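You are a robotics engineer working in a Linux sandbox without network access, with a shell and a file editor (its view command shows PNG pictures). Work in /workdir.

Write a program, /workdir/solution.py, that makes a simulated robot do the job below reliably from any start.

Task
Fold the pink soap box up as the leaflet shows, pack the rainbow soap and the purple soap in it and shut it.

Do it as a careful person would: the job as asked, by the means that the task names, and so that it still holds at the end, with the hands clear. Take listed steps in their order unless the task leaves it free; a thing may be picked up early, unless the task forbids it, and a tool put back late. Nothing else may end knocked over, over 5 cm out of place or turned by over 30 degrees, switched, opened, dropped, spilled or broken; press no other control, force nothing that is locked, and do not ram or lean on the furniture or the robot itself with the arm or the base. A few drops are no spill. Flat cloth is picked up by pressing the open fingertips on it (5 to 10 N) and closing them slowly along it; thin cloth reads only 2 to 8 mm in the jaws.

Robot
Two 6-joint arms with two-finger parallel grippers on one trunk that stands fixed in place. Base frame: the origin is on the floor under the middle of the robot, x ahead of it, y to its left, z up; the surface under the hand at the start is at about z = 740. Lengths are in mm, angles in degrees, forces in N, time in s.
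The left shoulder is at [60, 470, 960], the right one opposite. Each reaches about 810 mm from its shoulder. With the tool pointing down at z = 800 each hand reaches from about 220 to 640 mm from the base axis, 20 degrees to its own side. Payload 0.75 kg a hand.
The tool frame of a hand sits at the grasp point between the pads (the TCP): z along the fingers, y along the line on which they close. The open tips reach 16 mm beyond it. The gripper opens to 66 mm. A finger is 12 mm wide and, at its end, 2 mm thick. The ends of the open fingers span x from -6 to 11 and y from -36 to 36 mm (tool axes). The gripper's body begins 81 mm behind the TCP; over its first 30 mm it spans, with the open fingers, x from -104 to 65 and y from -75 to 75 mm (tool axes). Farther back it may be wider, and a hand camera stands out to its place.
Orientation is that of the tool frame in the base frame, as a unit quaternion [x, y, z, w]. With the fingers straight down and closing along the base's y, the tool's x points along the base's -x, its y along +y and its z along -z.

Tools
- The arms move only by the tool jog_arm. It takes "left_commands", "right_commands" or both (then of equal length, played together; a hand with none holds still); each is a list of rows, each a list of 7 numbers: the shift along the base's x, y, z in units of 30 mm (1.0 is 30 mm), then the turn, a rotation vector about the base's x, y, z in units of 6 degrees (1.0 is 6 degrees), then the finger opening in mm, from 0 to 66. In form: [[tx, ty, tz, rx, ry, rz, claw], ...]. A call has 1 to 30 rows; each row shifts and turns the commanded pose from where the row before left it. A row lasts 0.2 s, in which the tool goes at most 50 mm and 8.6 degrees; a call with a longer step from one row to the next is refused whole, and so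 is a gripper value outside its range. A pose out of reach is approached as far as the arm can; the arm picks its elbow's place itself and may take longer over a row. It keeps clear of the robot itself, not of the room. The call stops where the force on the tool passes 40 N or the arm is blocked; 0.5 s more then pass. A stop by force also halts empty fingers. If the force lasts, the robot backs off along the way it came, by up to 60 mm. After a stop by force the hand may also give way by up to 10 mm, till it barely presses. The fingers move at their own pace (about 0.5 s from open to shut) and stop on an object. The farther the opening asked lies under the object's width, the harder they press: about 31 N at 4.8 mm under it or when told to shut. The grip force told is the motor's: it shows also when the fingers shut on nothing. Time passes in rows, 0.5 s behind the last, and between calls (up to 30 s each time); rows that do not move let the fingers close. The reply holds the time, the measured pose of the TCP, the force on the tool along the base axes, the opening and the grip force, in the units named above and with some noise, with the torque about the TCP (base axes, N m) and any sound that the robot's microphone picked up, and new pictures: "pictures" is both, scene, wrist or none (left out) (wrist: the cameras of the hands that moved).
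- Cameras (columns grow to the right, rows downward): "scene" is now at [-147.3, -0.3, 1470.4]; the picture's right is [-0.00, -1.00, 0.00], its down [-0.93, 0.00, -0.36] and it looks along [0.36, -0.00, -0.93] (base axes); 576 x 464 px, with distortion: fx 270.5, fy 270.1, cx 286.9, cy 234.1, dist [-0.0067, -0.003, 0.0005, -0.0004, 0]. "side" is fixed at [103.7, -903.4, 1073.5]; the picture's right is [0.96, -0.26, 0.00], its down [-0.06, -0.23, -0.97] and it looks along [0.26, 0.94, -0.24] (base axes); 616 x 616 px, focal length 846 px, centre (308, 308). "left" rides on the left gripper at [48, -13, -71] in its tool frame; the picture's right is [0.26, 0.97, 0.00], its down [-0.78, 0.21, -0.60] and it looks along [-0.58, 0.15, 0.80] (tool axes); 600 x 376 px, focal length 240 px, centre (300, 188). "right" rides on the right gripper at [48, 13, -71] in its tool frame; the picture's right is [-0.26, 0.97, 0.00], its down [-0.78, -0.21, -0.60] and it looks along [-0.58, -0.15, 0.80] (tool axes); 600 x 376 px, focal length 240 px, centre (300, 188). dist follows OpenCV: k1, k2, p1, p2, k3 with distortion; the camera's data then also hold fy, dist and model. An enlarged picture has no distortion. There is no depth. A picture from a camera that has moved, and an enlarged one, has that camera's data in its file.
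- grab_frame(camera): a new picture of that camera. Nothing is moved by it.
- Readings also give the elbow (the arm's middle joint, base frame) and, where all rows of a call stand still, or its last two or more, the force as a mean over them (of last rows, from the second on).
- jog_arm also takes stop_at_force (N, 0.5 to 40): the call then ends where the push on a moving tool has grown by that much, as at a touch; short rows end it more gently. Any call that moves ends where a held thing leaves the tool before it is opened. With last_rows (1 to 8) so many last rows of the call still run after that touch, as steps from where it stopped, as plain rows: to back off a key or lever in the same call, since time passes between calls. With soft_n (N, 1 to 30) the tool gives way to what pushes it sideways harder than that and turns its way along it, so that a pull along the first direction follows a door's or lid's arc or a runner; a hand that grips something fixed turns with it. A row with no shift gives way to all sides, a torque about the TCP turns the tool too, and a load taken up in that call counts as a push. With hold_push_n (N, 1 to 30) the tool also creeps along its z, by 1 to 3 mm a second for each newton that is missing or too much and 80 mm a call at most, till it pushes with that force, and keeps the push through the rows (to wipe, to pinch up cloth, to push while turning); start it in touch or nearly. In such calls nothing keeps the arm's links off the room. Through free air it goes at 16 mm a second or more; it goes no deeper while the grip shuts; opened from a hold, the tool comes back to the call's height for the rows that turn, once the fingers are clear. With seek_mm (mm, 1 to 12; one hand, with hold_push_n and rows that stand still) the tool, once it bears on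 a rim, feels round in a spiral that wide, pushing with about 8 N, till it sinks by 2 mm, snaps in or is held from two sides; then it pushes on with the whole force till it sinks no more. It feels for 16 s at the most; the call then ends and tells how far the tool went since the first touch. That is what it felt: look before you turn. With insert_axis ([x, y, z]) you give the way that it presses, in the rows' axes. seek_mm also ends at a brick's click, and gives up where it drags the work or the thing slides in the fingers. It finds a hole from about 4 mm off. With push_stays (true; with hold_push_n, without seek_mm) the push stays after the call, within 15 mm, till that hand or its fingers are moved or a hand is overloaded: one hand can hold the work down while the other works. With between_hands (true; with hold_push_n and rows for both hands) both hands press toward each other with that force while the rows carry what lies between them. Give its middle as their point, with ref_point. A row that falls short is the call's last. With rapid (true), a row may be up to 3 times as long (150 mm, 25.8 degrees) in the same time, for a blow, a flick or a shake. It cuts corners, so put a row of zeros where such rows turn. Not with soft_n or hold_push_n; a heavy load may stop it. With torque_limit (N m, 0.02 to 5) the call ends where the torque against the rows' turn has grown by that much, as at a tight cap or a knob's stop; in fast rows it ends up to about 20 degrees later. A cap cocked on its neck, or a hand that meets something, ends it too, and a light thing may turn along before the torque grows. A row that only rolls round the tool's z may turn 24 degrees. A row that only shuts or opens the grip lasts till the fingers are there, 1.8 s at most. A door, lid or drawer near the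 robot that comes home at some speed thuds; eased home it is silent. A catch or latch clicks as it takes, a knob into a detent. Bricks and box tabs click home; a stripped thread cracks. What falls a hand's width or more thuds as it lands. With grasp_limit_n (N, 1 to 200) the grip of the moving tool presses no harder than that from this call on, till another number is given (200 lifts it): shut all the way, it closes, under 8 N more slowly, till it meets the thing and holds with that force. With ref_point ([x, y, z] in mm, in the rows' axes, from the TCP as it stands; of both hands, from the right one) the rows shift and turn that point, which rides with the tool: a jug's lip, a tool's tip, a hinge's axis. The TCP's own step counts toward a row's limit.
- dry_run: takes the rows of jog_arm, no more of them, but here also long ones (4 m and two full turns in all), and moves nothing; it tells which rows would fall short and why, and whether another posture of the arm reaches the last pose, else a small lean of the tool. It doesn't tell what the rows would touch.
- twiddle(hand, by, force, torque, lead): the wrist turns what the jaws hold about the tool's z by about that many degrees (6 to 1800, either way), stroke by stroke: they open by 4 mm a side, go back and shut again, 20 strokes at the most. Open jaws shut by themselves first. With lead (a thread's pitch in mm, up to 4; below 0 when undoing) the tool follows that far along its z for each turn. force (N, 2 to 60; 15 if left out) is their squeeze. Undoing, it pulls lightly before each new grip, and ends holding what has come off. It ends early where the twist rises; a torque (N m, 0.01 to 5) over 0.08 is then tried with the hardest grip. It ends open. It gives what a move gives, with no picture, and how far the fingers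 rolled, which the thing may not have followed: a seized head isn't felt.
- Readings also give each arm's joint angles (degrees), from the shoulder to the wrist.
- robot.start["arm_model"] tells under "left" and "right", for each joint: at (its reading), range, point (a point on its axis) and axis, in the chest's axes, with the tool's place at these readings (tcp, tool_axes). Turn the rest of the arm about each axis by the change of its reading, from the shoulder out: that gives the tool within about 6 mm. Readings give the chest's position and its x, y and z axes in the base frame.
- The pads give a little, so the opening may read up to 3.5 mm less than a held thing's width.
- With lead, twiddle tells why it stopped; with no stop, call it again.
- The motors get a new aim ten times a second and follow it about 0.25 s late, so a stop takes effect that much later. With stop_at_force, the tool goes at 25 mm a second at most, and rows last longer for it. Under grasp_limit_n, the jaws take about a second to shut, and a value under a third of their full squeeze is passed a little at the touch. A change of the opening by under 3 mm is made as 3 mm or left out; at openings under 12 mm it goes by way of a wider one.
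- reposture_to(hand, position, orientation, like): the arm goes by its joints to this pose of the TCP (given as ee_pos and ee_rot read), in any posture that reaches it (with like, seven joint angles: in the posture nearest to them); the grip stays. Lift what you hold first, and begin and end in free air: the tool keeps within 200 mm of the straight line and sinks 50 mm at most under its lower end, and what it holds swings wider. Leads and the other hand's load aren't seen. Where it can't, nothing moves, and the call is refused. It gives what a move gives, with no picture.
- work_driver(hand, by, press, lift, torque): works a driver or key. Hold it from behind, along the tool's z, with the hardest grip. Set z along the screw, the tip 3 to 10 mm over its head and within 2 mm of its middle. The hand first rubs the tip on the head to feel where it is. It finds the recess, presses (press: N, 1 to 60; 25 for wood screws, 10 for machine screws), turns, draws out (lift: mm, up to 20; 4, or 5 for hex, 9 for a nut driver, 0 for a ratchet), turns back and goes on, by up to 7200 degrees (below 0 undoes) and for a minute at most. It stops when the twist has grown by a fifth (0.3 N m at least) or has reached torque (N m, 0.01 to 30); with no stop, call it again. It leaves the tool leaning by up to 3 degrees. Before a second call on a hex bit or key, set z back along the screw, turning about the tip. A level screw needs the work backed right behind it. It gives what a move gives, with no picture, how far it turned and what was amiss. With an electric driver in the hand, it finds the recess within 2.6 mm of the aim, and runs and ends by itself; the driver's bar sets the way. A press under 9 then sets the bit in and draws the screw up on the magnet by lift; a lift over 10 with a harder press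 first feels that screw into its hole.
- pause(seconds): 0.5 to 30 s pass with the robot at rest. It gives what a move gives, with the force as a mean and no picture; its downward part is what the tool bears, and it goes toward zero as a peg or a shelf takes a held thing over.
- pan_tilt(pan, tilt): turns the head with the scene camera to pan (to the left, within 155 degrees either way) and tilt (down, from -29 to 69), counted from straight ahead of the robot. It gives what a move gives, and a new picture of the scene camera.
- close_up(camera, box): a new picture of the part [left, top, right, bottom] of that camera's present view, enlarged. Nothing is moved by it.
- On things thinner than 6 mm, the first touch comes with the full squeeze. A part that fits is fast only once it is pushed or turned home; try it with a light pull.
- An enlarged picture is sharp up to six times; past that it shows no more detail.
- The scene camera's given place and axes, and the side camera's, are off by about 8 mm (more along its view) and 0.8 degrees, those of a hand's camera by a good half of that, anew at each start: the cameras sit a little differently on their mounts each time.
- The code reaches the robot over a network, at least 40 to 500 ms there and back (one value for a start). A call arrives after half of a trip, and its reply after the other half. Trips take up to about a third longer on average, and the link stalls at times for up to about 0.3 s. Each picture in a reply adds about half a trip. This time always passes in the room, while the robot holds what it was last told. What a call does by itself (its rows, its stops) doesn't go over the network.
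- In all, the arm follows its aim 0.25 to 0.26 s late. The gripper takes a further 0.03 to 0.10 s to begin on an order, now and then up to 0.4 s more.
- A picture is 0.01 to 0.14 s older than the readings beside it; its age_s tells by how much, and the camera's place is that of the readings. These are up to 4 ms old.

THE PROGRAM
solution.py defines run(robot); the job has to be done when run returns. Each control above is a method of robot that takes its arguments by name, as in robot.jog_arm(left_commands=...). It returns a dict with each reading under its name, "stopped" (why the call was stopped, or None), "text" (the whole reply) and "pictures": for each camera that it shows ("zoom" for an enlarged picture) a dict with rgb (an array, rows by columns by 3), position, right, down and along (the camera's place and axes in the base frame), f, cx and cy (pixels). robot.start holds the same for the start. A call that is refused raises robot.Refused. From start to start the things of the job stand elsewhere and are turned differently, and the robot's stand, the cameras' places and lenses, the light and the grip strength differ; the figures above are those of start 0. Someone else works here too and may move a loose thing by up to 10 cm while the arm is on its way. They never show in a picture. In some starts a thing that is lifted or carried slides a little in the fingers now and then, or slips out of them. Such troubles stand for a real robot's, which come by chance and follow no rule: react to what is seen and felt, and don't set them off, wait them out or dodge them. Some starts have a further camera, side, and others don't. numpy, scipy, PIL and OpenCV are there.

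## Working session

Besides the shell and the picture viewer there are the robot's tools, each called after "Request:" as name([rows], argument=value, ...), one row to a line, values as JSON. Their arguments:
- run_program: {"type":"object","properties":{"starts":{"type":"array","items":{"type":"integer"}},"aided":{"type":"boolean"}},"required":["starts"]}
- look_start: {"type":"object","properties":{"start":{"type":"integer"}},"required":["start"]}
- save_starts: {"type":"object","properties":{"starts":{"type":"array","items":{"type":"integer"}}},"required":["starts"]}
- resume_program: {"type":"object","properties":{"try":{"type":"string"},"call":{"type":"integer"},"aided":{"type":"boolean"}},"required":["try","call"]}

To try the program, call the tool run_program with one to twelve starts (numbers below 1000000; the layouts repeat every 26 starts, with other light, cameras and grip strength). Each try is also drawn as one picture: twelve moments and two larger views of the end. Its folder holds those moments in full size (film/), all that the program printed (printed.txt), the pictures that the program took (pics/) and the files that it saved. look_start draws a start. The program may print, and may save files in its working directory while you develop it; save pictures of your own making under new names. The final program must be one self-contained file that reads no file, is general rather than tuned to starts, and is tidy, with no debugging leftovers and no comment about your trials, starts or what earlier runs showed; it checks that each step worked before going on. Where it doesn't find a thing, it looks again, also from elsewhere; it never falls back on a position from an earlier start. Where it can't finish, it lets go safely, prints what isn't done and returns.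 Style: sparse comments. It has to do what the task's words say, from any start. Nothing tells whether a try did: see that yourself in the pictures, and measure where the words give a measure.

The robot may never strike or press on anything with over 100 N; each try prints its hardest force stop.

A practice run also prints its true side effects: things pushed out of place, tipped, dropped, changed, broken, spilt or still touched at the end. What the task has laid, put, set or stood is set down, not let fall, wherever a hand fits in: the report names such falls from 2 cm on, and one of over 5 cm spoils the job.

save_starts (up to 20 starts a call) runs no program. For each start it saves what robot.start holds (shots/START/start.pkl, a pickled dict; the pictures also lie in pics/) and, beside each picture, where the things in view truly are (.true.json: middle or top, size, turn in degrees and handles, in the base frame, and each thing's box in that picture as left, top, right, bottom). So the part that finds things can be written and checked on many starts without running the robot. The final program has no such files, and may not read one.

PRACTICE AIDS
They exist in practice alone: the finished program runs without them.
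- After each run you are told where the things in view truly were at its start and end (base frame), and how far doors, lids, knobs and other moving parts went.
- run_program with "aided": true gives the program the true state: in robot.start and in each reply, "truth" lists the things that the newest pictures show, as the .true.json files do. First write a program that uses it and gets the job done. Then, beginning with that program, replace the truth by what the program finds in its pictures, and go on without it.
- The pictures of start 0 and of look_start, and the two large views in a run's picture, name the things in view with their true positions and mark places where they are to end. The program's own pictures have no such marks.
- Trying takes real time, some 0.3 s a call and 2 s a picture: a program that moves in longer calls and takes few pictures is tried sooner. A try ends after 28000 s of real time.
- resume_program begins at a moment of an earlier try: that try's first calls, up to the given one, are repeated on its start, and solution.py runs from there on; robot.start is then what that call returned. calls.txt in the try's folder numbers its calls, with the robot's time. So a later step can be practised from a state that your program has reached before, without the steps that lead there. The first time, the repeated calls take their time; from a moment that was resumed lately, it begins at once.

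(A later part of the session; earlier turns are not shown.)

```bash
cd /workdir && cat src/e_plan.py src/g_run.py dev/harness.py
```

```text
HOLD_FORCE = -26 * UP
HOLDS = [aim(*angles) for angles in product(range(0, 360, 30), (12, 22, 29, 36), (180, 90, -90, 0))]
DRAG_FORCE = -10 * UP
DRAG_SPOTS = (-104, -62), (104, -62), (-92, 140), (92, 140)


def excess(value, good, worst):
    return np.maximum((value - good) / (worst - good), 0) ** 2


def holding(spot, R):
    return Pose(vec(*spot, CARD + 5 * abs(R[2, 0])), R)


class Part:
    """A piece of work. Each way of doing it is a list of (pose, opening, force) in the box's frame."""

    def __init__(self, ways, spots=(), by_helper=False):
        self.ways, self.spots, self.by_helper = ways, list(spots), by_helper


class Stage:
    """Parts that are done with the box in one place, the helper holding it down at one of their spots."""

    def __init__(self, name, parts, result, perform, states=({},), workers=("left", "right")):
        self.name, self.parts, self.result, self.perform, self.workers = name, parts, result, perform, workers
        self.states = states  # what a failure may leave
        self.crowding = None


class Drag:
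    """Closed hands press on the flat blank and draw it along. It takes two to turn it."""

    def __init__(self, arms, spots, lean):
        self.arms, self.spots, self.turns = arms, spots, len(arms) > 1
        self.axes = [aim(-80, 8, -90) if arm.name == "left" else aim(62, lean, 90) for arm in arms]
        self.label = spots, lean  #DEV

    def poses(self, box, height=0):
        return [Pose(box((*spot, CARD + height)), R) for spot, R in zip(self.spots, self.axes)]


class Grip:
    """One hand has a side wall by its faces."""

    def __init__(self, arm, name, angle, flip, lean):
        panel = PANELS[name]
        pose = Pose(panel.crease + (panel.length - 15) * panel.out, np.c_[flip * panel.axis, flip * UP, -panel.out])
        self.arm, self.turns = arm, True
        self.pose = panel_frames(ORIGIN, {name: angle})[name] * pose * Pose((0, 0, 0), turn((0, 1, 0), lean))
        self.label = arm.name, name, flip, lean  #DEV


class Planner:
    """Finds where on the table a stage is easy for both arms, and how to slide the box there.

    Boxes are rows of x, y, yaw. Each term of a cost is 1 at its limit.
    """

    AXES = np.arange(260, 501, 20), np.arange(-100, 381, 20), np.arange(-180, 180, 10)
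    REGRIP, PER_MM = 0.12, 0.0003

    def __init__(self, rig):
        self.rig = rig
        self.grid = None

    @staticmethod
    def world(boxes, points):
        return np.c_[boxes[:, :2], np.full(len(boxes), TABLE)][:, None] + points @ yawed(-boxes[:, 2])

    def effort(self, arm, p, R, opening, force, limit):
        q, moment = arm.postures(p, R)
        out = p - arm.points[1]
        radius = np.hypot(out[:, 0], out[:, 1])
        moment += (radius * force[..., 2] - out[:, 2] * (force * out)[:, :2].sum(1) / radius) / 1000
        pushes = np.abs(force[..., :2]).max(initial=0) > 5
        terms = np.array([excess(q[:, 1], 52, 67), excess(q[:, 2], 60, 24), excess(np.abs(q[:, 3]), 100, 150),
                          excess(q[:, 4], 40, 15), excess(q[:, 4], 108, 120), excess(np.abs(q[:, 5]), 135, 163),
                          excess(moment, 9.5, 13), excess(radius, *((390, 310) if pushes else (330, 230))),
                          excess(self.rig.room.overhang(p), -20, 0) * (p[:, 2] < TABLE + 10)])
        cost = np.where(terms.max(0) <= limit, terms.sum(0), np.inf)
        alive = np.isfinite(cost)
        hand = p[alive, None] + hand_points(opening, 999) @ R[alive].swapaxes(1, 2)
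        # The robot keeps its commanded pose off the platform, and that lies about 1 mm a newton beyond the real one.
        commanded = hand + np.broadcast_to(force, p.shape)[alive, None] - (6, 0, 10)
        gap = np.minimum(self.rig.room.clearance(hand), self.rig.room.to_platform(commanded)).min(1)
        cost[alive] += np.where(excess(gap, 25, 7) <= limit, excess(gap, 25, 7), np.inf)
        return cost, q[:, 5]

    def hardest(self, arm, boxes, keys, limit):
        """The cost of the worst pose of a way, whose roll must not pass the wrist's stop."""
        cost, roll = np.zeros(len(boxes)), np.full(len(boxes), np.nan)
        for pose, opening, force in keys:
            alive = np.isfinite(cost)
            R = yawed(boxes[alive, 2])
            own, now = self.effort(arm, self.world(boxes[alive], pose.p[None])[:, 0], R @ pose.R, round(opening), R @ force, limit)
            cost[alive] = np.where(np.abs(now - roll[alive]) > 150, np.inf, np.maximum(cost[alive], own))
            roll[alive] = now
        return cost

    def room_for(self, boxes, angles, limit):
        gap = self.rig.room.clearance(self.world(boxes, card_points(angles)[::3])).min(1)
        overhang = self.rig.room.overhang(self.world(boxes, PANELS["floor"].rim[::4])).max(1)
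        terms = np.array([excess(gap, 35, 8), excess(overhang, -10, 40)])
        return np.where(terms.max(0) <= limit, terms.sum(0), np.inf) / 2

    @staticmethod
    def crowding(part, states):
        """How near the holding hand comes to the working one and to raised card, by way, hold and spot."""
        if not part.spots:
            return np.zeros((len(part.ways), len(HOLDS), 1))
        card = np.concatenate([card_points(angles) for angles in states])
        holds = [[holding(spot, R) for spot in part.spots] for R in HOLDS]
        hands = np.array([[hold(hand_points(0, 16)) for hold in row] for row in holds])
        raised = np.array([[hold.inv()(card[card[:, 2] > 8]) for hold in row] for row in holds])
        gap = lambda these, those, most: cKDTree(those).query(these, distance_upper_bound=most)[0].min(-1).clip(0, most)
        swept = [np.concatenate([pose(hand_points(round(opening))) for pose, opening, _ in keys]) for keys in part.ways.values()]
        cost = np.array([excess(gap(hands, points, 25), 25, 11) for points in swept]) + excess(gap(raised, hand_points(0, 3), 12), 12, 4)
        return np.where(cost <= 1, cost / 2 + np.linalg.norm(np.subtract(part.spots, part.spots[0]), axis=1) / 600, np.inf)

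    def assess(self, stage, boxes, angles, limit):
        """The stage's cost for each box; for the first box also the worker, and the way and the hold of each part."""
        states = angles, {**angles, **stage.result}
        if stage.crowding is None:
            stage.crowding = [self.crowding(part, states) for part in stage.parts]
        base = np.max([self.room_for(boxes, state, limit) for state in states], 0)
        best, choice = np.full(len(boxes), np.inf), None
        held = any(part.spots for part in stage.parts)
        holds = [h for h in range(len(HOLDS)) if all(np.isfinite(c[:, h]).any() for c in stage.crowding)] if held else [0]
        wrist = lambda pose: pose((0, 0, -215))
        for worker in (arm for arm in self.rig.arms if arm.name in stage.workers):
            helper, cells, tables = self.rig.other(worker), np.flatnonzero(np.isfinite(base)), []
            for part in stage.parts:
                tables.append(np.array([self.hardest(helper if part.by_helper else worker, boxes[cells], keys, limit)
                                        for keys in part.ways.values()]))
                alive = np.isfinite(tables[-1]).any(0)
                cells, tables = cells[alive], [table[:, alive] for table in tables]
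            outward = worker.sign * yawed(boxes[cells, 2])[:, 1]

            @lru_cache
            def holding_down(spot, h):
                return self.hardest(helper, boxes[cells], [(holding(spot, HOLDS[h]), 0, HOLD_FORCE)], limit)

            for h in holds if len(cells) else []:
                total, ways = base[cells], []
                for part, table, crowding in zip(stage.parts, tables, stage.crowding):
                    table, chosen = table + crowding[:, h].min(1, keepdims=True), []
                    for k, (way, keys) in enumerate(part.ways.items()):
                        spot = part.spots[crowding[k, h].argmin()] if part.spots else None
                        hold = spot and holding(spot, HOLDS[h])
                        if hold and np.isfinite(table[k]).any():
                            apart = (np.array([wrist(key[0]) - wrist(hold) for key in keys]) @ outward.T).min(0)
                            table[k] += excess(apart, 130, 60) + 0.6 * holding_down(spot, h) / len(stage.parts) ** 0.5
                        chosen.append((way, hold))
                    total = total + table.min(0) / len(stage.parts) ** 0.5
                    ways.append(chosen[table[:, 0].argmin()])
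                if cells[0] == 0 and total[0] < best[0]:
                    choice = worker, ways
                best[cells] = np.minimum(best[cells], total)
        return best, choice

    def handles(self, angles):
        walls = [name for name in ("left side", "right side") if angles.get(name, 0) > 60]
        if walls:
            return [Grip(arm, name, angles[name], flip, lean)
                    for arm, name, flip, lean in product(self.rig.arms, walls, (1, -1), (-25, 0, 25))]
        return ([Drag(self.rig.arms, spots, lean) for spots in permutations(DRAG_SPOTS, 2) for lean in (20, 32)]
                + [Drag([arm], [spot], 20) for arm in self.rig.arms for spot in ((0, 0), (0, 130))])

    def handling(self, handle, boxes, limit):
        if isinstance(handle, Grip):
            return self.hardest(handle.arm, boxes, [(handle.pose, 26, NO_FORCE), (handle.pose.shifted(0, 0, 45), 26, NO_FORCE)], limit)
        tips = self.world(boxes, np.array([(*spot, CARD) for spot in handle.spots]))
        cost = excess(tips[:, 0, 1] - tips[:, -1, 1], 130, 70) * handle.turns
        cost[cost > limit] = np.inf
        for k, (arm, R) in enumerate(zip(handle.arms, handle.axes)):
            alive = np.isfinite(cost)
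            cost[alive] += self.effort(arm, tips[alive, k], np.tile(R, (alive.sum(), 1, 1)), 0, DRAG_FORCE, limit)[0]
        return cost

    @staticmethod
    def apart(a, b):
        d = a - b
        return np.sqrt(d[..., 0] ** 2 + d[..., 1] ** 2 + (2 * wrap(d[..., 2])) ** 2)

    def ways_from(self, here, angles, limit):
        """Shortest paths through a layer of the grid for each handle; the last layer is the box let go."""
        handles, count = self.handles(angles), len(self.grid)
        room = self.room_for(self.grid, angles, limit)
        free, ids = np.flatnonzero(np.isfinite(room)), np.arange(count).reshape(*map(len, self.AXES))
        steps = np.concatenate([np.c_[ids.ravel(), np.roll(ids, shift, (0, 1, 2)).ravel()]
                                for shift in product((-1, 0, 1), repeat=3) if any(shift)])
        lengths = self.apart(self.grid[steps[:, 0]], self.grid[steps[:, 1]])
        steps, lengths = steps[lengths < 40], lengths[lengths < 40]
        first, straight = self.apart(self.grid, here), self.grid[steps[:, 0], 2] == self.grid[steps[:, 1], 2]
        ahead = np.abs(wrap(self.grid[:, 2] - here[2])) <= 5
        let_go, source, edges = len(handles) * count, (len(handles) + 1) * count, []
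        for k, handle in enumerate(handles):
            cost = np.full(count, np.inf)
            cost[free] = room[free] + self.handling(handle, self.grid[free], limit)
            cells = np.flatnonzero(np.isfinite(cost))
            weight = self.PER_MM * lengths * (1 + 2 * cost[steps].sum(1))
            usable = np.isfinite(weight) & (straight | handle.turns)
            near, far = cells[(first[cells] < 45) & (ahead[cells] | handle.turns)], cells[first[cells] > 16]
            grip = self.REGRIP + self.handling(handle, here[None], limit + 0.3)[0] / 4 + 3 * self.PER_MM * first[near]
            edges += [np.c_[steps[usable] + k * count, weight[usable]],
                      np.c_[cells + let_go, cells + k * count, self.REGRIP + cost[cells] / 4],
                      np.c_[far + k * count, far + let_go, 1e-6 + cost[far] / 8],
                      np.c_[np.full(len(near), source), near + k * count, grip][np.isfinite(grip)]]
        start, end, weight = np.concatenate(edges).T
        graph = sparse.csr_matrix((weight, (start.astype(int), end.astype(int))), (source + 1,) * 2)
        distance, previous = dijkstra(graph, indices=source, return_predecessors=True)

        def first_leg(cell):
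            nodes = [let_go + cell]
            while previous[nodes[-1]] != source:
                nodes.append(previous[nodes[-1]])
            nodes = np.array(nodes[::-1])
            path = np.r_[[here], self.grid[nodes[:np.argmax(nodes >= let_go)] % count]]
            path[:, 2] = here[2] + np.r_[0, np.cumsum(wrap(np.diff(path[:, 2])))]
            for _ in range(2):
                path[1:-1] = (path[:-2] + 2 * path[1:-1] + path[2:]) / 4
            return handles[nodes[0] // count], [flat_pose(*row) for row in path]

        return distance[let_go:source], first_leg

    def plan(self, stages, box, angles, patience):
        """The stage to do next, with either how to do it here or the next slide of the box."""
        here = vec(*box.p[:2], box.yaw)
        self.grid = np.array(list(product(*self.AXES))) + (0, 0, (here[2] + 5) % 10 - 5)
        for limit in (1.0, 1.4):
            cost, choice, stage = min(((cost[0], choice, stage) for stage in stages
                                       for cost, choice in [self.assess(stage, here[None], angles, limit + 0.3)]), key=lambda x: x[0])
            if cost > patience + self.REGRIP:
                distance, first_leg = self.ways_from(here, angles, limit)
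                totals, there = min(((self.assess(other, self.grid, angles, limit)[0] + distance, other) for other in stages),
                                    key=lambda x: x[0].min())
                cell = totals.argmin()
                LOG("plan", there.name, "here", cost, "there", self.grid[cell], totals[cell], distance[cell])  #DEV
                if totals[cell] + patience < cost:
                    return there, None, first_leg(cell)
            if choice:
                LOG("do", stage.name, here, cost, choice[0].name, [(w, h and (*h.p[:2], heading_of(h.R[:, 2]), np.degrees(np.arccos(-h.R[2, 2])), round(h.R[2, 0], 1))) for w, h in choice[1]])  #DEV
                return stage, choice, None
        raise Failed(f"there is no place within reach for the {stage.name}")


def run(robot):
    job = Job(robot)
    try:
        job.work()
    except Failed as trouble:
        print(f"Not finished: {trouble}. Done so far: {', '.join(job.done) or 'nothing'}.")
    for arm in job.rig.arms:
        with suppress(Failed, robot.Refused):
            job.rig.park(arm)


import pickle, base64, traceback, time
np.set_printoptions(precision=1, suppress=True, linewidth=200)
VERBOSE, STRICT, SEEN, CAMS, PX = True, False, {}, {}, None
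class Proxy:
    def __init__(s, robot, n):
        s._r, s.n, s.start, s.Refused, s.truth, s.t, s.aided = robot, n, robot.start, robot.Refused, {}, 0, 'truth' in robot.start
        s.note(robot.start)
    def note(s, r):
        t = r.get('truth'); t = t['things'] if isinstance(t, dict) else t
        s.t = r.get('t', s.t)
        if t and r.get('pictures'): s.truth = {x['name'].replace('pink soap box ', ''): x for x in t}
    def __getattr__(s, name):
        def call(**k):
            s.n += 1
            r = getattr(s._r, name)(**k); s.note(r); s.last = r
            if name == 'jog_arm':
                L = [l[:200] for l in r['text'].split('\n') if not l.startswith(('left','right','t:','chest','head'))]
                if any(w in l for l in L for w in ('short', 'itself', 'reach', 'clear', 'heard')): LOG('TEXT', L[:3])
            return r
        return call
def fmt(a):
    if isinstance(a, (float, np.floating)): return f'{a:.2f}' if 0 < abs(a) < 1 else f'{a:.1f}' if abs(a) < 100 else f'{a:.0f}'
    if isinstance(a, (list, tuple)): return '[' + ' '.join(map(fmt, a)) + ']'
    if isinstance(a, dict): return '{' + ' '.join(f'{k}:{fmt(v)}' for k, v in a.items()) + '}'
    return str(a)
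def LOG(*a):
    with open('log.txt', 'a') as f: f.write(f'#{PX.n} ' + ' '.join(map(fmt, a)) + '\n')
def MORE(*a):
    with open('log.txt', 'rb+') as f: f.seek(-1, 2); f.write((' | ' + ' '.join(map(fmt, a)) + '\n').encode())
def short(n): return ''.join(w[0] for w in n.split()).upper() if n not in ('lid',) else 'LID'
def TRUTH(tag='', cam=None, box=None):
    if not PX.aided or (cam and not VERBOSE): return
    if cam: PX.grab_frame(camera=cam)
    T = PX.truth; b = T.get('pink soap box')
    new = {n: x['now'] for n, x in T.items() if abs(x.get('now', 0) - SEEN.get(n, 0)) > 0.9}
    SEEN.update(new); out = [{short(n): v for n, v in new.items()}] if new else []
    if b:
        now = vec(*b['centre'][:2], b['yaw'], b['tilt'])
        if box: out += ['err', vec(*(box.p[:2] - now[:2]), wrap(box.yaw - now[2]))]
        if np.abs(now - SEEN.get(0, 0)).max() > 1.5: out += ['at', now]; SEEN[0] = now
    (LOG if tag else MORE)(tag, *out)
def SOAPLOG(name, pose):
    t = PX.truth.get(name)
    if PX.aided and t and pose: MORE('err', pose.p - vec(*t['centre'][:2], t['centre'][2] + 12), (pose.yaw - t['yaw'] + 45) % 90 - 45)
def KEEP(view, box, angles):
    im = np.ascontiguousarray(view.rgb[..., ::-1]); to = view.pose.inv()
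    for name, face in faces(view, panel_frames(box, angles)).items():
        rim = (to * face)(PANELS[name].rim); rim = rim[rim[:, 2] > 15]
        if len(rim) > 2: cv2.polylines(im, [np.round(view.pixels(rim) * 16).astype(np.int32)], True, (0, 255, 0), 1, cv2.LINE_AA, 4)
    cv2.imwrite(f'o{PX.n:04d}.jpg', im)
    pickle.dump((enc(view.pose), enc(box), angles, JOB.rig.grey, enc(JOB.box), JOB.angles, {a.name: (a.pose.p, a.pose.R, a.width) for a in JOB.rig.arms}), open(f'o{PX.n:04d}.pkl', 'wb'))
class Quit(Exception): pass
def GIVE_UP():
    if STRICT: raise Quit
def ZOOM(cam, P, half):
    c = CAMS[cam]; v = View(c); u = v.project(np.array(P, float)); r = v.f * half / v.pose.inv()(P)[2]
    H, W = c['rgb'].shape[:2]; a = H / W; u = np.clip(u, [r, r * a], [W - r, H - r * a])
    return PX.close_up(camera=cam, box=[float(u[0] - r), float(u[1] - r * a), float(u[0] + r), float(u[1] + r * a)])
def enc(o):
    if isinstance(o, Pose): return ('Pose', o.p, o.R)
    if isinstance(o, Room): return ('Room', {k: v.astype(np.float16) for k, v in o.__dict__.items()})
    if isinstance(o, dict): return {k: enc(v) for k, v in o.items()}
    if isinstance(o, list): return [enc(v) for v in o]
    if type(o) is tuple: return ('Tuple', [enc(v) for v in o])
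    return o
def dec(o):
    if isinstance(o, tuple) and o[0] == 'Pose': return Pose(o[1], o[2])
    if isinstance(o, tuple) and o[0] == 'Tuple': return tuple(dec(v) for v in o[1])
    if isinstance(o, tuple) and o[0] == 'Room':
        r = Room.__new__(Room); r.__dict__.update({k: v.astype(float) for k, v in o[1].items()}); return r
    if isinstance(o, dict): return {k: dec(v) for k, v in o.items()}
    if isinstance(o, list): return [dec(v) for v in o]
    return o
def CHECK(name, job):
    import zlib
    rig = job.rig
    cams = {k: {**v, 'rgb': v['rgb'].shape} for k, v in CAMS.items()}
    state = (PX.n, [enc(a.__dict__) for a in rig.arms], enc({k: v for k, v in job.__dict__.items() if k not in ('rig', 'robot', 'planner')}), cams, enc(rig.room), rig.grey, {**SEEN, 't': PX.t})
    open(f'ck_{name}.pkl', 'wb').write(zlib.compress(pickle.dumps(state)))
    LOG('==', name, 't', PX.t, 'real', round(time.time() - T0))
def run(robot):
    global PX, JOB, T0
    import zlib
    T0 = time.time()
    if RESUME:
        far = lambda ck: sum(np.abs(np.radians(robot.start[a['name'] + '_joint angles'])[Arm.JOINTS] - a['q']).sum() for a in ck[1])
        n, arms, state, cams, room, grey, seen = min((pickle.loads(zlib.decompress(base64.b64decode(r))) for r in RESUME), key=lambda ck: far(ck) + abs(ck[-1].get('t', robot.start['t']) - robot.start['t']))
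        PX = Proxy(robot, n); rig = Rig.__new__(Rig); rig.robot, rig.room, rig.grey = PX, dec(room), grey; SEEN.update(seen)
        rig.left, rig.right = rig.arms = [Arm.__new__(Arm), Arm.__new__(Arm)]
        for a, d in zip(rig.arms, arms): a.__dict__.update(dec(d))
        CAMS.update({k: {**v, 'rgb': np.zeros(v['rgb'], np.uint8)} for k, v in cams.items()})
        job = Job.__new__(Job); job.robot, job.rig, job.planner = PX, rig, Planner(rig); job.states, job.in_hand = [{}], None; job.__dict__.update(dec(state))
    else:
        PX = Proxy(robot, 0); job = Job(PX); CAMS.update({k: v for k, v in robot.start['pictures'].items() if k in ('side', 'scene')})
    JOB = job
    try:
        experiment(job)
    except Quit:
        print('QUIT', job.done)
    except Exception:
        LOG(traceback.format_exc()[-900:]); print('EXC', job.done)
    LOG('end t', PX.t, 'real', round(time.time() - T0))
def ang(n, cam='left'):
    if cam: PX.grab_frame(camera=cam)
    return PX.truth.get(n, {}).get('now', -99)
```

```bash
cd /workdir && sed -n 1,380p src/f_job.py
```

```text
ROLLS = (90, -90)
SOAP_PLACES = {"rainbow soap": -35, "purple soap": 35}
CARRY_HEIGHT = 58
SOAP_GRIPS = list(product((0, 14, 27), (0, 180)))
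# Front wall: way of one finger (outward, up, lean) that bends its top over, and of both fingers that roll it in.
BEND = [(73, 0, 12), (71.5, 8, 8), (70, 15, 3), (66, 23, -4), (60, 27, -8), (51, 29, -6), (38, 29, 3), (26, 27, 10)]
ROLL_IN = [((66, 57), (38, 75)), ((62, 31), (34, 51)), ((42, 30), (14, 51)), ((28, 30), (0, 55)), ((17, 31), (-11, 58)),
           ((8, 31), (-20, 58)), ((4, 31), (-25, 54)), ((4, 28), (-27, 46)), ((3, 24), (-28, 37)), ((3, 20), (-27, 29)),
           ((2, 17), (-24, 22)), ((2, 12), (-21, 15)), ((2, 9), (-19, 11))]
# Lid flap: outer finger, inner finger, force.
LEVER = [(38, 3, -18, 28, 0, 0), (14, 3, -42, 28, -3, 0), (14, 7, -42, 18, -8, -1), (15, 12, -40, 8, -8, -5),
         (13, 14, -38, 3, -8, -14), (6, 18, -38, 3, -6, -18)]
# Lid: back wall's angle, lid's angle, how far below its edge the leading finger bears, the hand's lean.
LIFT_LID = [(4, 9, 18, 36), (14, 10, 17, 38), (30, 10, 15, 38), (50, 10, 13, 38), (70, 10, 12, 38), (90, 12, 12, 38), (89, 18, 30, 38)]
TIP_LID = [(44, 14, 38, 38), (66, 14, 38, 38), (89, 20, 38, 38), (89, 34, 38, 38), (89, 48, 38, 38), (89, 63, 38, 38)]
LID_IN, LID_SHUT = (89, 78, 38, 30), (89, 91, 36, 22)
# Tucking: way (y, z) of the fingers whose flank takes the flap's edge along, and their force.
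TUCK = [(-59, 59, 1, 0), (-54, 54, 3, -2), (-48, 50, 4, -2), (-42, 47, 5, -1)]


def ear_grip(name, angle, flip, rise=0):
    panel = PANELS[name]
    up, out = PANELS[panel.parent].out, panel.out
    axes = turn(cross(out, up), 15) @ np.c_[-flip * out, flip * cross(up, out), -up]
    return panel_frames(ORIGIN, {name: angle, panel.parent: 83})[name] * Pose(panel.crease + 33 * out + (2.5 + rise) * up, axes)


def front_wall(*angles):
    return dict(zip(("front wall", "wall top", "inner wall"), angles))


def soap_grip(lean, roll):
    return Pose((0, 0, -12), aim(0, lean, roll))


def soap_place(x, yaw):
    return Pose((x, 5, CARD + SOAP[2]), turn(UP, yaw))


def behind_lid(box, roll):
    return Crease(box, "back wall", roll, 0, lean=36)


def on_lid(crease, wall, lid, below, lean):
    """One finger bears on the lid and the other hangs behind the back wall. Gives pose, opening and the direction into the lid."""
    along, outside = vec(cosd(wall + lid), sind(wall + lid)), vec(sind(wall + lid), -cosd(wall + lid))
    edge = vec(0, CARD / 2) + 36.1 * vec(cosd(wall), sind(wall)) + 94 * along + CARD / 2 * outside
    across, flank = vec(cosd(lean), -sind(lean)), vec(sind(lean - 24), cosd(lean - 24))
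    end = edge - below * (flank if flank @ outside < 0 else along) + 2 * across * (across @ outside > 0)
    return *crease.straddle(end + np.clip((end[1] - 12) / sind(lean), 0.01, 64) * across, end), crease.vector(*-outside)


ASIDE = Pose((-50, 0, 0))  # brings the end of the box out from behind the fingers
ON_SOAPS = Pose((0, -8, CARD + SOAP[2] + 2.5), aim(90, 32, 180))
OVER_SOAPS = ON_SOAPS.shifted(0, 0, 60)


def at_front(y, z, roll):
    return Pose((0, y, z), aim(90, 28, roll))


class Job:
    def __init__(self, robot):
        self.robot, self.rig = robot, Rig(robot)
        self.planner = Planner(self.rig)
        self.box, self.angles, self.soaps, self.packed = flat_pose(350, 100, 0), {}, {}, set()
        self.scene_error, self.done, self.states = np.zeros(3), [], [{}]
        self.held_at = self.in_hand = None

    # Looking

    def survey(self):
        """Finds the box from the head, in whichever of its possible states explains the picture best, and the soaps."""
        view, fits = self.rig.overview(), []
        view.pose.p -= self.scene_error
        for state in self.states:
            angles = {**self.angles, **state}
            if rough := find_box(view, angles, self.box, 60 if self.angles else 180):
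                box, bent, _, _ = fit_box(view, rough, angles, vec(10, 10, 1, 0.1, 0.1, 5), state, (8, 5, 3))
                fits.append((explained(view, box, bent), box, {name: max(0, bent[name]) for name in state}))
        if not fits:
            raise Failed("the box isn't seen")
        if len(fits) > 1: LOG("states", [(f[0], *f[2].values()) for f in fits])  #DEV
        _, box, state = max(fits, key=lambda fit: fit[0])
        self.box = flat_pose(*box.p[:2], box.yaw)
        self.angles.update(state)
        seen = {name: soap for name in SOAP_PLACES if (soap := find_soap(view, name, Pose((400, -50, TABLE + 27)), 450))}
        self.soaps.update(seen)
        self.packed = (self.packed - set(seen)) | {name for name in seen if self.lies_right(seen[name])}
        on_table = self.rig.room.on_table if self.done else self.box(card_points({}))
        self.rig.room = Room(view, self.box, self.angles, seen.values(), on_table)
        TRUTH("survey", None, self.box)  #DEV

    def prepare(self):
        self.scene_error = np.zeros(3)
        self.survey()
        before = self.box
        calibrated = calibrate(self.rig, before)
        self.scene_error = before.p - calibrated.p
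        self.survey()
        if np.abs(calibrated.to(self.box) * (1, 1, 1, 0, 0, 100)).max() > 6:
            raise Failed("the blank moved while it was measured")
        self.box = calibrated

    def sight(self, arm, states):
        """The box's pose by the hand's camera, and the creases named in the state that fits best; None if none fits."""
        view, fits = self.rig.look(arm), []
        if self.in_hand:
            view.hide_soap(arm.pose * self.in_hand)
        for state in states:
            if found := track_box(view, self.box, {**self.angles, **state}, state):
                box, angles = found
                fits.append((explained(view, box, angles), flat_pose(*box.p[:2], box.yaw), {name: max(0, angles[name]) for name in state}))
        box, angles = max(fits, key=lambda fit: fit[0])[1:] if fits else (self.box, states[0]); LOG("locate", arm.name, FITS[-2:], self.box.to(box)[:2], angles, [(f[0], *f[2].values()) for f in fits] if len(fits) > 1 else ""); TRUTH("", None, box); KEEP(view, box, {**self.angles, **angles})  #DEV
        return max(fits, key=lambda fit: fit[0])[1:] if fits else None

    def locate(self, arm, *states):
        found, here = self.sight(arm, states or [{}]), arm.target
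        if found is None:
            self.rig.move(arm, here.shifted(0, 0, 55))
            found = self.sight(arm, states or [{}])
            self.rig.move(arm, here)
        if found is None:
            raise Failed("the box isn't where it was expected")
        self.box, angles = found
        self.angles.update(angles)

    # Holding and moving the box

    def hold(self, arm, hold):
        if self.held_at is None:
            self.rig.travel(arm, self.box * hold.shifted(0, 0, 70), claw=40)
            seen, before = self.sight(arm, [{}]), self.box
            if not seen or np.linalg.norm(seen[0].p - before.p) > 14:
                self.locate(self.rig.other(arm))
                if np.linalg.norm(self.box.p - before.p) > 10:
                    raise Failed("the box has moved")
                seen = [self.box]
            pose = seen[0] * hold
        elif np.allclose(self.held_at.p, hold.p):
            return
        else:
            pose = arm.target.shifted(self.box.R @ (hold.p - self.held_at.p))
            self.let_go(arm, 20)
        self.rig.move(arm, pose.shifted(0, 0, 15), speed=15, claw=0, free=True)
        self.held_at = hold
        self.rig.press(arm, pose, 31)

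    def let_go(self, arm, rise=70):
        pose, self.held_at = arm.target, None
        self.rig.send({arm: arm.stay(3, load=NO_FORCE) + arm.rows([pose.shifted(0, 0, 8), pose.shifted(0, 0, rise)], 20)})

    def set_to(self, arm, hover, opening, hold, *creases):
        """Brings the worker over its work and the helper down on the box. Measures creases that were begun before."""
        self.rig.travel(arm, self.box * hover, claw=opening)
        if self.held_at is None:
            self.locate(arm, {name: self.angles[name] for name in creases if name in self.angles})
        self.hold(self.rig.other(arm), hold)
        self.locate(arm)

    def drag(self, handle, path):
        rig, arms = self.rig, handle.arms
        if len(arms) == 1:
            rig.park(rig.other(arms[0]))
        for arm, pose in zip(arms, handle.poses(self.box, 65)):
            rig.travel(arm, pose, claw=30)
        self.locate(arms[0])
        if np.linalg.norm(self.box.p - path[0].p) > 25:
            return
        rig.move_together(arms, [handle.poses(self.box, 10)], 15)
        rig.move_together(arms, [handle.poses(self.box)], 3, DRAG_FORCE)
        rig.move_together(arms, [handle.poses(box) for box in path[1:]], 10)
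        LOG("dragged", [arm.pose.p - arm.target.p for arm in arms])  #DEV
        rig.move_together(arms, [handle.poses(path[-1], height) for height in (4, 65)], 15, NO_FORCE)
        self.survey()

    def carry(self, grip, path):
        rig, arm = self.rig, grip.arm
        rig.park(rig.other(arm))
        above = grip.pose.shifted(0, 0, 30) * Pose((0, 0, -35))
        rig.travel(arm, self.box * above, claw=30)
        self.locate(arm)
        if np.linalg.norm(self.box.p - path[0].p) > 25:
            return
        start = self.box * grip.pose
        rig.send({arm: arm.rows([start * Pose((0, 0, -24))], 15) + arm.rows([start], 6) + arm.stay(4, claw=0)})
        LOG("carry", arm.width)  #DEV
        if arm.width < 0.9:
            raise Failed("the hand missed the wall")
        rig.move(arm, *[box * grip.pose for box in path[1:]], speed=12)
        self.box = path[-1]
        rig.send({arm: arm.stay(2, claw=30) + arm.rows([self.box * grip.pose * Pose((0, 0, -24)), self.box * above], 15)})
        self.locate(arm)

    # Folding

    def pry(self, arm, crease, push, radius, angle):
        """Lifts a flat panel by friction on its cut edge and keeps it up until the crease has taken a set."""
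        rig, holder, length, low = self.rig, self.rig.other(arm), crease.length, 2 * sind(crease.lean)
        height, holding_down = radius * sind(angle), holder.load
        rig.move(arm, crease.pose(length + 6, 9), speed=12, claw=crease.opening, free=True)
        rig.move(arm, crease.pose(length + 5, low), speed=3, load=-9 * UP)
        LOG("table", crease.place(arm) - (length, 0), arm.force)  #DEV
        rig.move(arm, crease.pose(length, low), speed=1.5, load=crease.vector(-5, -8))
        for share in (0.65, 1):
            rig.send({arm: arm.stay(2, load=crease.vector(-share * push, -7)),
                      holder: holder.stay(2, load=crease.vector(0.5 * share * push, holder.load[2]))})
            rig.bear_down(holder, 31)
        LOG("pressed", crease.place(arm) - (length, 0), arm.force); TRUTH("", arm.name)  #DEV
        for z in np.arange(0.25, 2.3, 0.15) * height:
            a = np.degrees(np.arcsin(min(z, crease.place(arm)[1] + 5, height) / radius))
            force = crease.vector(-push * cosd(a) - 3 * sind(a), 3 * cosd(a) - push * sind(a))
            rig.move(arm, crease.pose(length - radius * (1 - cosd(a)), low + z), load=force)
            MORE(crease.place(arm) - (length, 0), round(crease.out @ arm.force))  #DEV
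            if crease.place(arm)[1] > 0.92 * height:
                break
        self.robot.pause(seconds=2)
        LOG("pried", crease.place(arm) - (length, 0), height); TRUTH("", arm.name)  #DEV
        rows = arm.rows([crease.pose(length + 2, 0.6 * height)], 3, load=NO_FORCE)
        rig.send({arm: rows + arm.rows([crease.pose(length + 9, 8)], 6), holder: holder.stay(3, load=holding_down)})

    def overfold(self, arm, crease, angle, seconds, force=4):
        """Gets under a panel that stands a little open, and folds it far over for a while."""
        rig, length, radius = self.rig, crease.length, 0.67 * crease.length
        rig.move(arm, crease.pose(length + 8, 8), speed=12, claw=crease.opening)
        rig.move(arm, crease.pose(length + 4, 0), speed=6, load=-2 * UP)
        rows = []
        for a in np.r_[12:min(angle, 90):7, 90:angle:8, angle]:
            z = np.clip(length * sind(a) - 5 - 0.1 * a, 0, radius) if a < 90 else CARD / 2 * (1 - cosd(a)) + radius * sind(a)
            load = force * crease.vector(-sind(max(a, 90)), cosd(max(a, 90)))
            rows += arm.rows([crease.pose(crease.touching(a, z), z)], 6, load=load)
        rig.send({arm: rows})
        if angle < 90:
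            LOG("swing", crease.place(arm) - (crease.touching(a, z), z)); TRUTH("", arm.name)  #DEV
            rig.urge(arm, -crease.out, 1.5)
        self.robot.pause(seconds=seconds)
        LOG("over", crease.place(arm) - (crease.touching(a, z), z)); TRUTH("", arm.name)  #DEV

    def fold_part(self, name, opening, spots):
        ways = {}
        for roll in ROLLS:
            wide, crease = Crease(ORIGIN, name, roll, 40), Crease(ORIGIN, name, roll, opening)
            length = crease.length
            ways[roll] = [(wide.pose(length + 12, 60), 40, NO_FORCE), (wide.pose(length + 3, 0), 40, wide.vector(-16, 4.5)),
                          (wide.pose(length - 6, 20), 40, wide.vector(-15, -3)), (crease.pose(0, 22), opening, crease.vector(-10, 0)),
                          (crease.pose(-17, 15), opening, NO_FORCE), (crease.pose(-15, length + 35), opening, NO_FORCE)]
        return Part(ways, spots)

    def fold_up(self, arm, name, roll, hold, opening, angle, seconds, enough):
        length, pries, folds = PANELS[name].length, 0, 0
        hover = Crease(ORIGIN, name, roll, 40).pose(length + 12, 60)
        self.set_to(arm, hover, 40, hold, name)
        while self.angles.setdefault(name, 0) < enough - max(folds - 1, 0):
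            if max(pries, folds) == 4:
                raise Failed(f"the {name} doesn't stay up")
            if folds:
                self.rig.travel(arm, self.box * hover, claw=40)
            if self.angles[name] < 9:
                self.pry(arm, Crease(self.box, name, roll, 40), 16 + 2 * pries, length, 35 if length > 30 else 45)
                self.rig.move(arm, self.box * hover, free=True)
                self.locate(arm, {name: 12})
                pries += 1
            else:
                crease = Crease(self.box, name, roll, opening)
                self.overfold(arm, crease, angle + 3 * folds, seconds)
                self.rig.move(arm, crease.pose(-0.3 * length, length), crease.pose(0, length + 20), crease.pose(-15, length + 35),
                              speed=10, load=NO_FORCE)
                self.locate(arm, {name: 0.58 * angle})
                folds += 1

    def fold_ear(self, arm, name, flip):
        """Takes the ear by its faces and turns it about its crease, which also keeps the side upright."""
        rig = self.rig
        at = lambda angle, rise=0: self.box * ear_grip(name, angle, flip, rise)
        rig.travel(arm, at(self.angles.get(name, 0), 50), claw=26)
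        self.locate(arm, {name: self.angles[name]} if name in self.angles else {})
        start = self.angles.setdefault(name, 0)
        rig.send({arm: arm.rows([at(start, 50), at(start, 25)], 15) + arm.rows([at(start)], 6) + arm.stay(4, claw=0)})
        LOG("ear", arm.width)  #DEV
        if arm.width < 0.9:
            raise Failed(f"the hand missed the {name}")
        rig.move(arm, *[at(angle) for angle in np.linspace(start, 146, 12)[1:]], speed=9)
        LOG("turned", arm.width); TRUTH("", arm.name)  #DEV
        if arm.width < 0.9:
            raise Slipped(f"the {name} slipped from the fingers")
        self.robot.pause(seconds=7)
        rows = arm.rows([at(angle) for angle in np.linspace(146, 90, 5)[1:]], 9) + arm.stay(2, claw=20)
        rig.send({arm: rows + arm.rows([at(90, 50)], 12)})
        self.angles[name] = 86

    def side_stage(self, hand):
        name, ears = f"{hand} side", [f"{hand} {end} ear" for end in ("front", "back")]
        spots = list(product(-PANELS[name].out[0] * vec(28, 18, 38), (0, -12, 12, -24, 24, -34, 34)))
        twists = [Part({flip: [(ear_grip(ear, angle, flip, rise), 26, NO_FORCE)
                               for angle, rise in ((0, 50), (0, 0), (35, 0), (70, 0), (110, 0), (146, 0), (90, 50))]
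                        for flip in (1, -1)}, spots) for ear in ears]

        def perform(arm, ways):
            if not any(ear in self.angles for ear in ears):
                self.fold_up(arm, name, *ways[0], 26, 137, 7, 76)
            for ear, (flip, hold) in zip(ears, ways[1:]):
                if self.angles.get(ear, 0) < 75:
                    self.hold(self.rig.other(arm), hold)
                    self.fold_ear(arm, ear, flip)

        return Stage(name, [self.fold_part(name, 26, spots), *twists], {name: 79, **dict.fromkeys(ears, 86)}, perform)

    def wing_stage(self, hand):
        name = f"{hand} lid wing"
        spots = list(product(-PANELS[name].out[0] * vec(30, 20, 40), (135, 108, 168)))

        def perform(arm, ways):
            self.fold_up(arm, name, *ways[0], 22, 166, 4, 87)

        return Stage(name, [self.fold_part(name, 22, spots)], {name: 96}, perform)

    def front_stage(self):
        front = lambda box, roll: Crease(box, "front wall", roll, 30, length=76.3)
        foot = lambda box, roll: Crease(box, "front wall", roll, 50, lean=22, length=38.2)
        curls, rolls = {}, {}
        for roll in ROLLS:
            crease, under = front(ORIGIN, roll), foot(ORIGIN, roll)
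            curls[roll] = [(crease.pose(45, 100) * ASIDE, 30, NO_FORCE),
                           (crease.pose(82, 0), 30, crease.vector(-10, 4)),
                           *[(crease.pose(*place), 30, crease.vector(-9, 0)) for place in BEND[3:]],
                           (under.pose(40, 0), 50, crease.vector(-12, 7)), (under.pose(5, 25), 50, crease.vector(-10, 0))]
            rolls[roll] = [(*crease.straddle(*places), crease.vector(-6, 0)) for places in ROLL_IN[::2]]
        locked = front_wall(89, 80, 99)
        result = {**locked, "left side": 88.5, "right side": 88.5}

        def perform(arm, ways):
            (first_roll, first_hold), (second_roll, second_hold) = ways
            hover, helper = curls[first_roll][0][0], self.rig.other(arm)
            self.set_to(arm, hover, 30, first_hold, "front wall")
            for _ in range(8):
                wall, top, inner = (self.angles.setdefault(name, 0) for name in locked)
                if wall > 80 and inner > 80:
                    return self.angles.update(result)
                if wall > 38 and top > 45:
                    self.ways = arm.name, ways; CHECK("curled", self)  #DEV
                    self.states = [front_wall(52), {"front wall": 55, "inner wall": 55}, locked]
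                    self.hold(helper, second_hold)
                    clicks = self.roll_in(arm, front(self.box, second_roll))
                    self.angles.update(result)
                    if clicks < 2:
                        self.rig.travel(arm, self.box * hover, claw=30)
                        self.locate(arm, locked)
                    continue
                self.hold(helper, first_hold)
                if top > 45:
                    self.states = [front_wall(47), front_wall(15), front_wall(3)]
                    self.swing_up(arm, foot(self.box, first_roll))
                else:
                    self.states = [front_wall(2, 64), front_wall(30, 12), front_wall(0, 12)]
                    self.bend_top(arm, front(self.box, first_roll))
                self.rig.move(arm, arm.target.shifted(0, 0, 30), self.box * hover, claw=30, free=True)
                self.locate(arm, *self.states)
            raise Failed("the front wall doesn't stay")

        parts = Part(curls, product((0, -22, 22), (24, 32, 40))), Part(rolls, product((0, -22, 22), (68, 80)))
        return Stage("front wall", parts, result, perform)

    def bend_top(self, arm, crease):
        """Bends the front wall's top over. The finger leans inward, which keeps the wall itself flat."""
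        rig = self.rig
        if self.angles["front wall"] > 18:
            rig.move(arm, crease.pose(70, 95), crease.pose(-10, 95), crease.pose(-5, 50), speed=12, claw=30)
            rig.move(arm, crease.pose(12, 36), crease.pose(24, 20), crease.pose(30, 3), speed=5, load=-12 * UP)
            self.robot.pause(seconds=6)
            rig.move(arm, crease.pose(30, 60), crease.pose(88, 60), speed=12, load=NO_FORCE)
        if self.angles["wall top"] < 20:
            self.pry(arm, crease, 10, 48, 47)
        way = [place for place in BEND if place[1] >= 40 * sind(self.angles["wall top"]) - 14]
        rig.move(arm, crease.pose(84, way[0][1] + 8), speed=12, claw=30)
        rig.move(arm, crease.pose(80, *way[0][1:]), speed=6, load=-2 * UP)
        for place in way:
            rig.move(arm, crease.pose(*place), speed=4, load=crease.vector(-min(3 + place[1] / 4, 9), -place[1] / 12))
            LOG(place, crease.place(arm)); TRUTH("", arm.name)  #DEV
```

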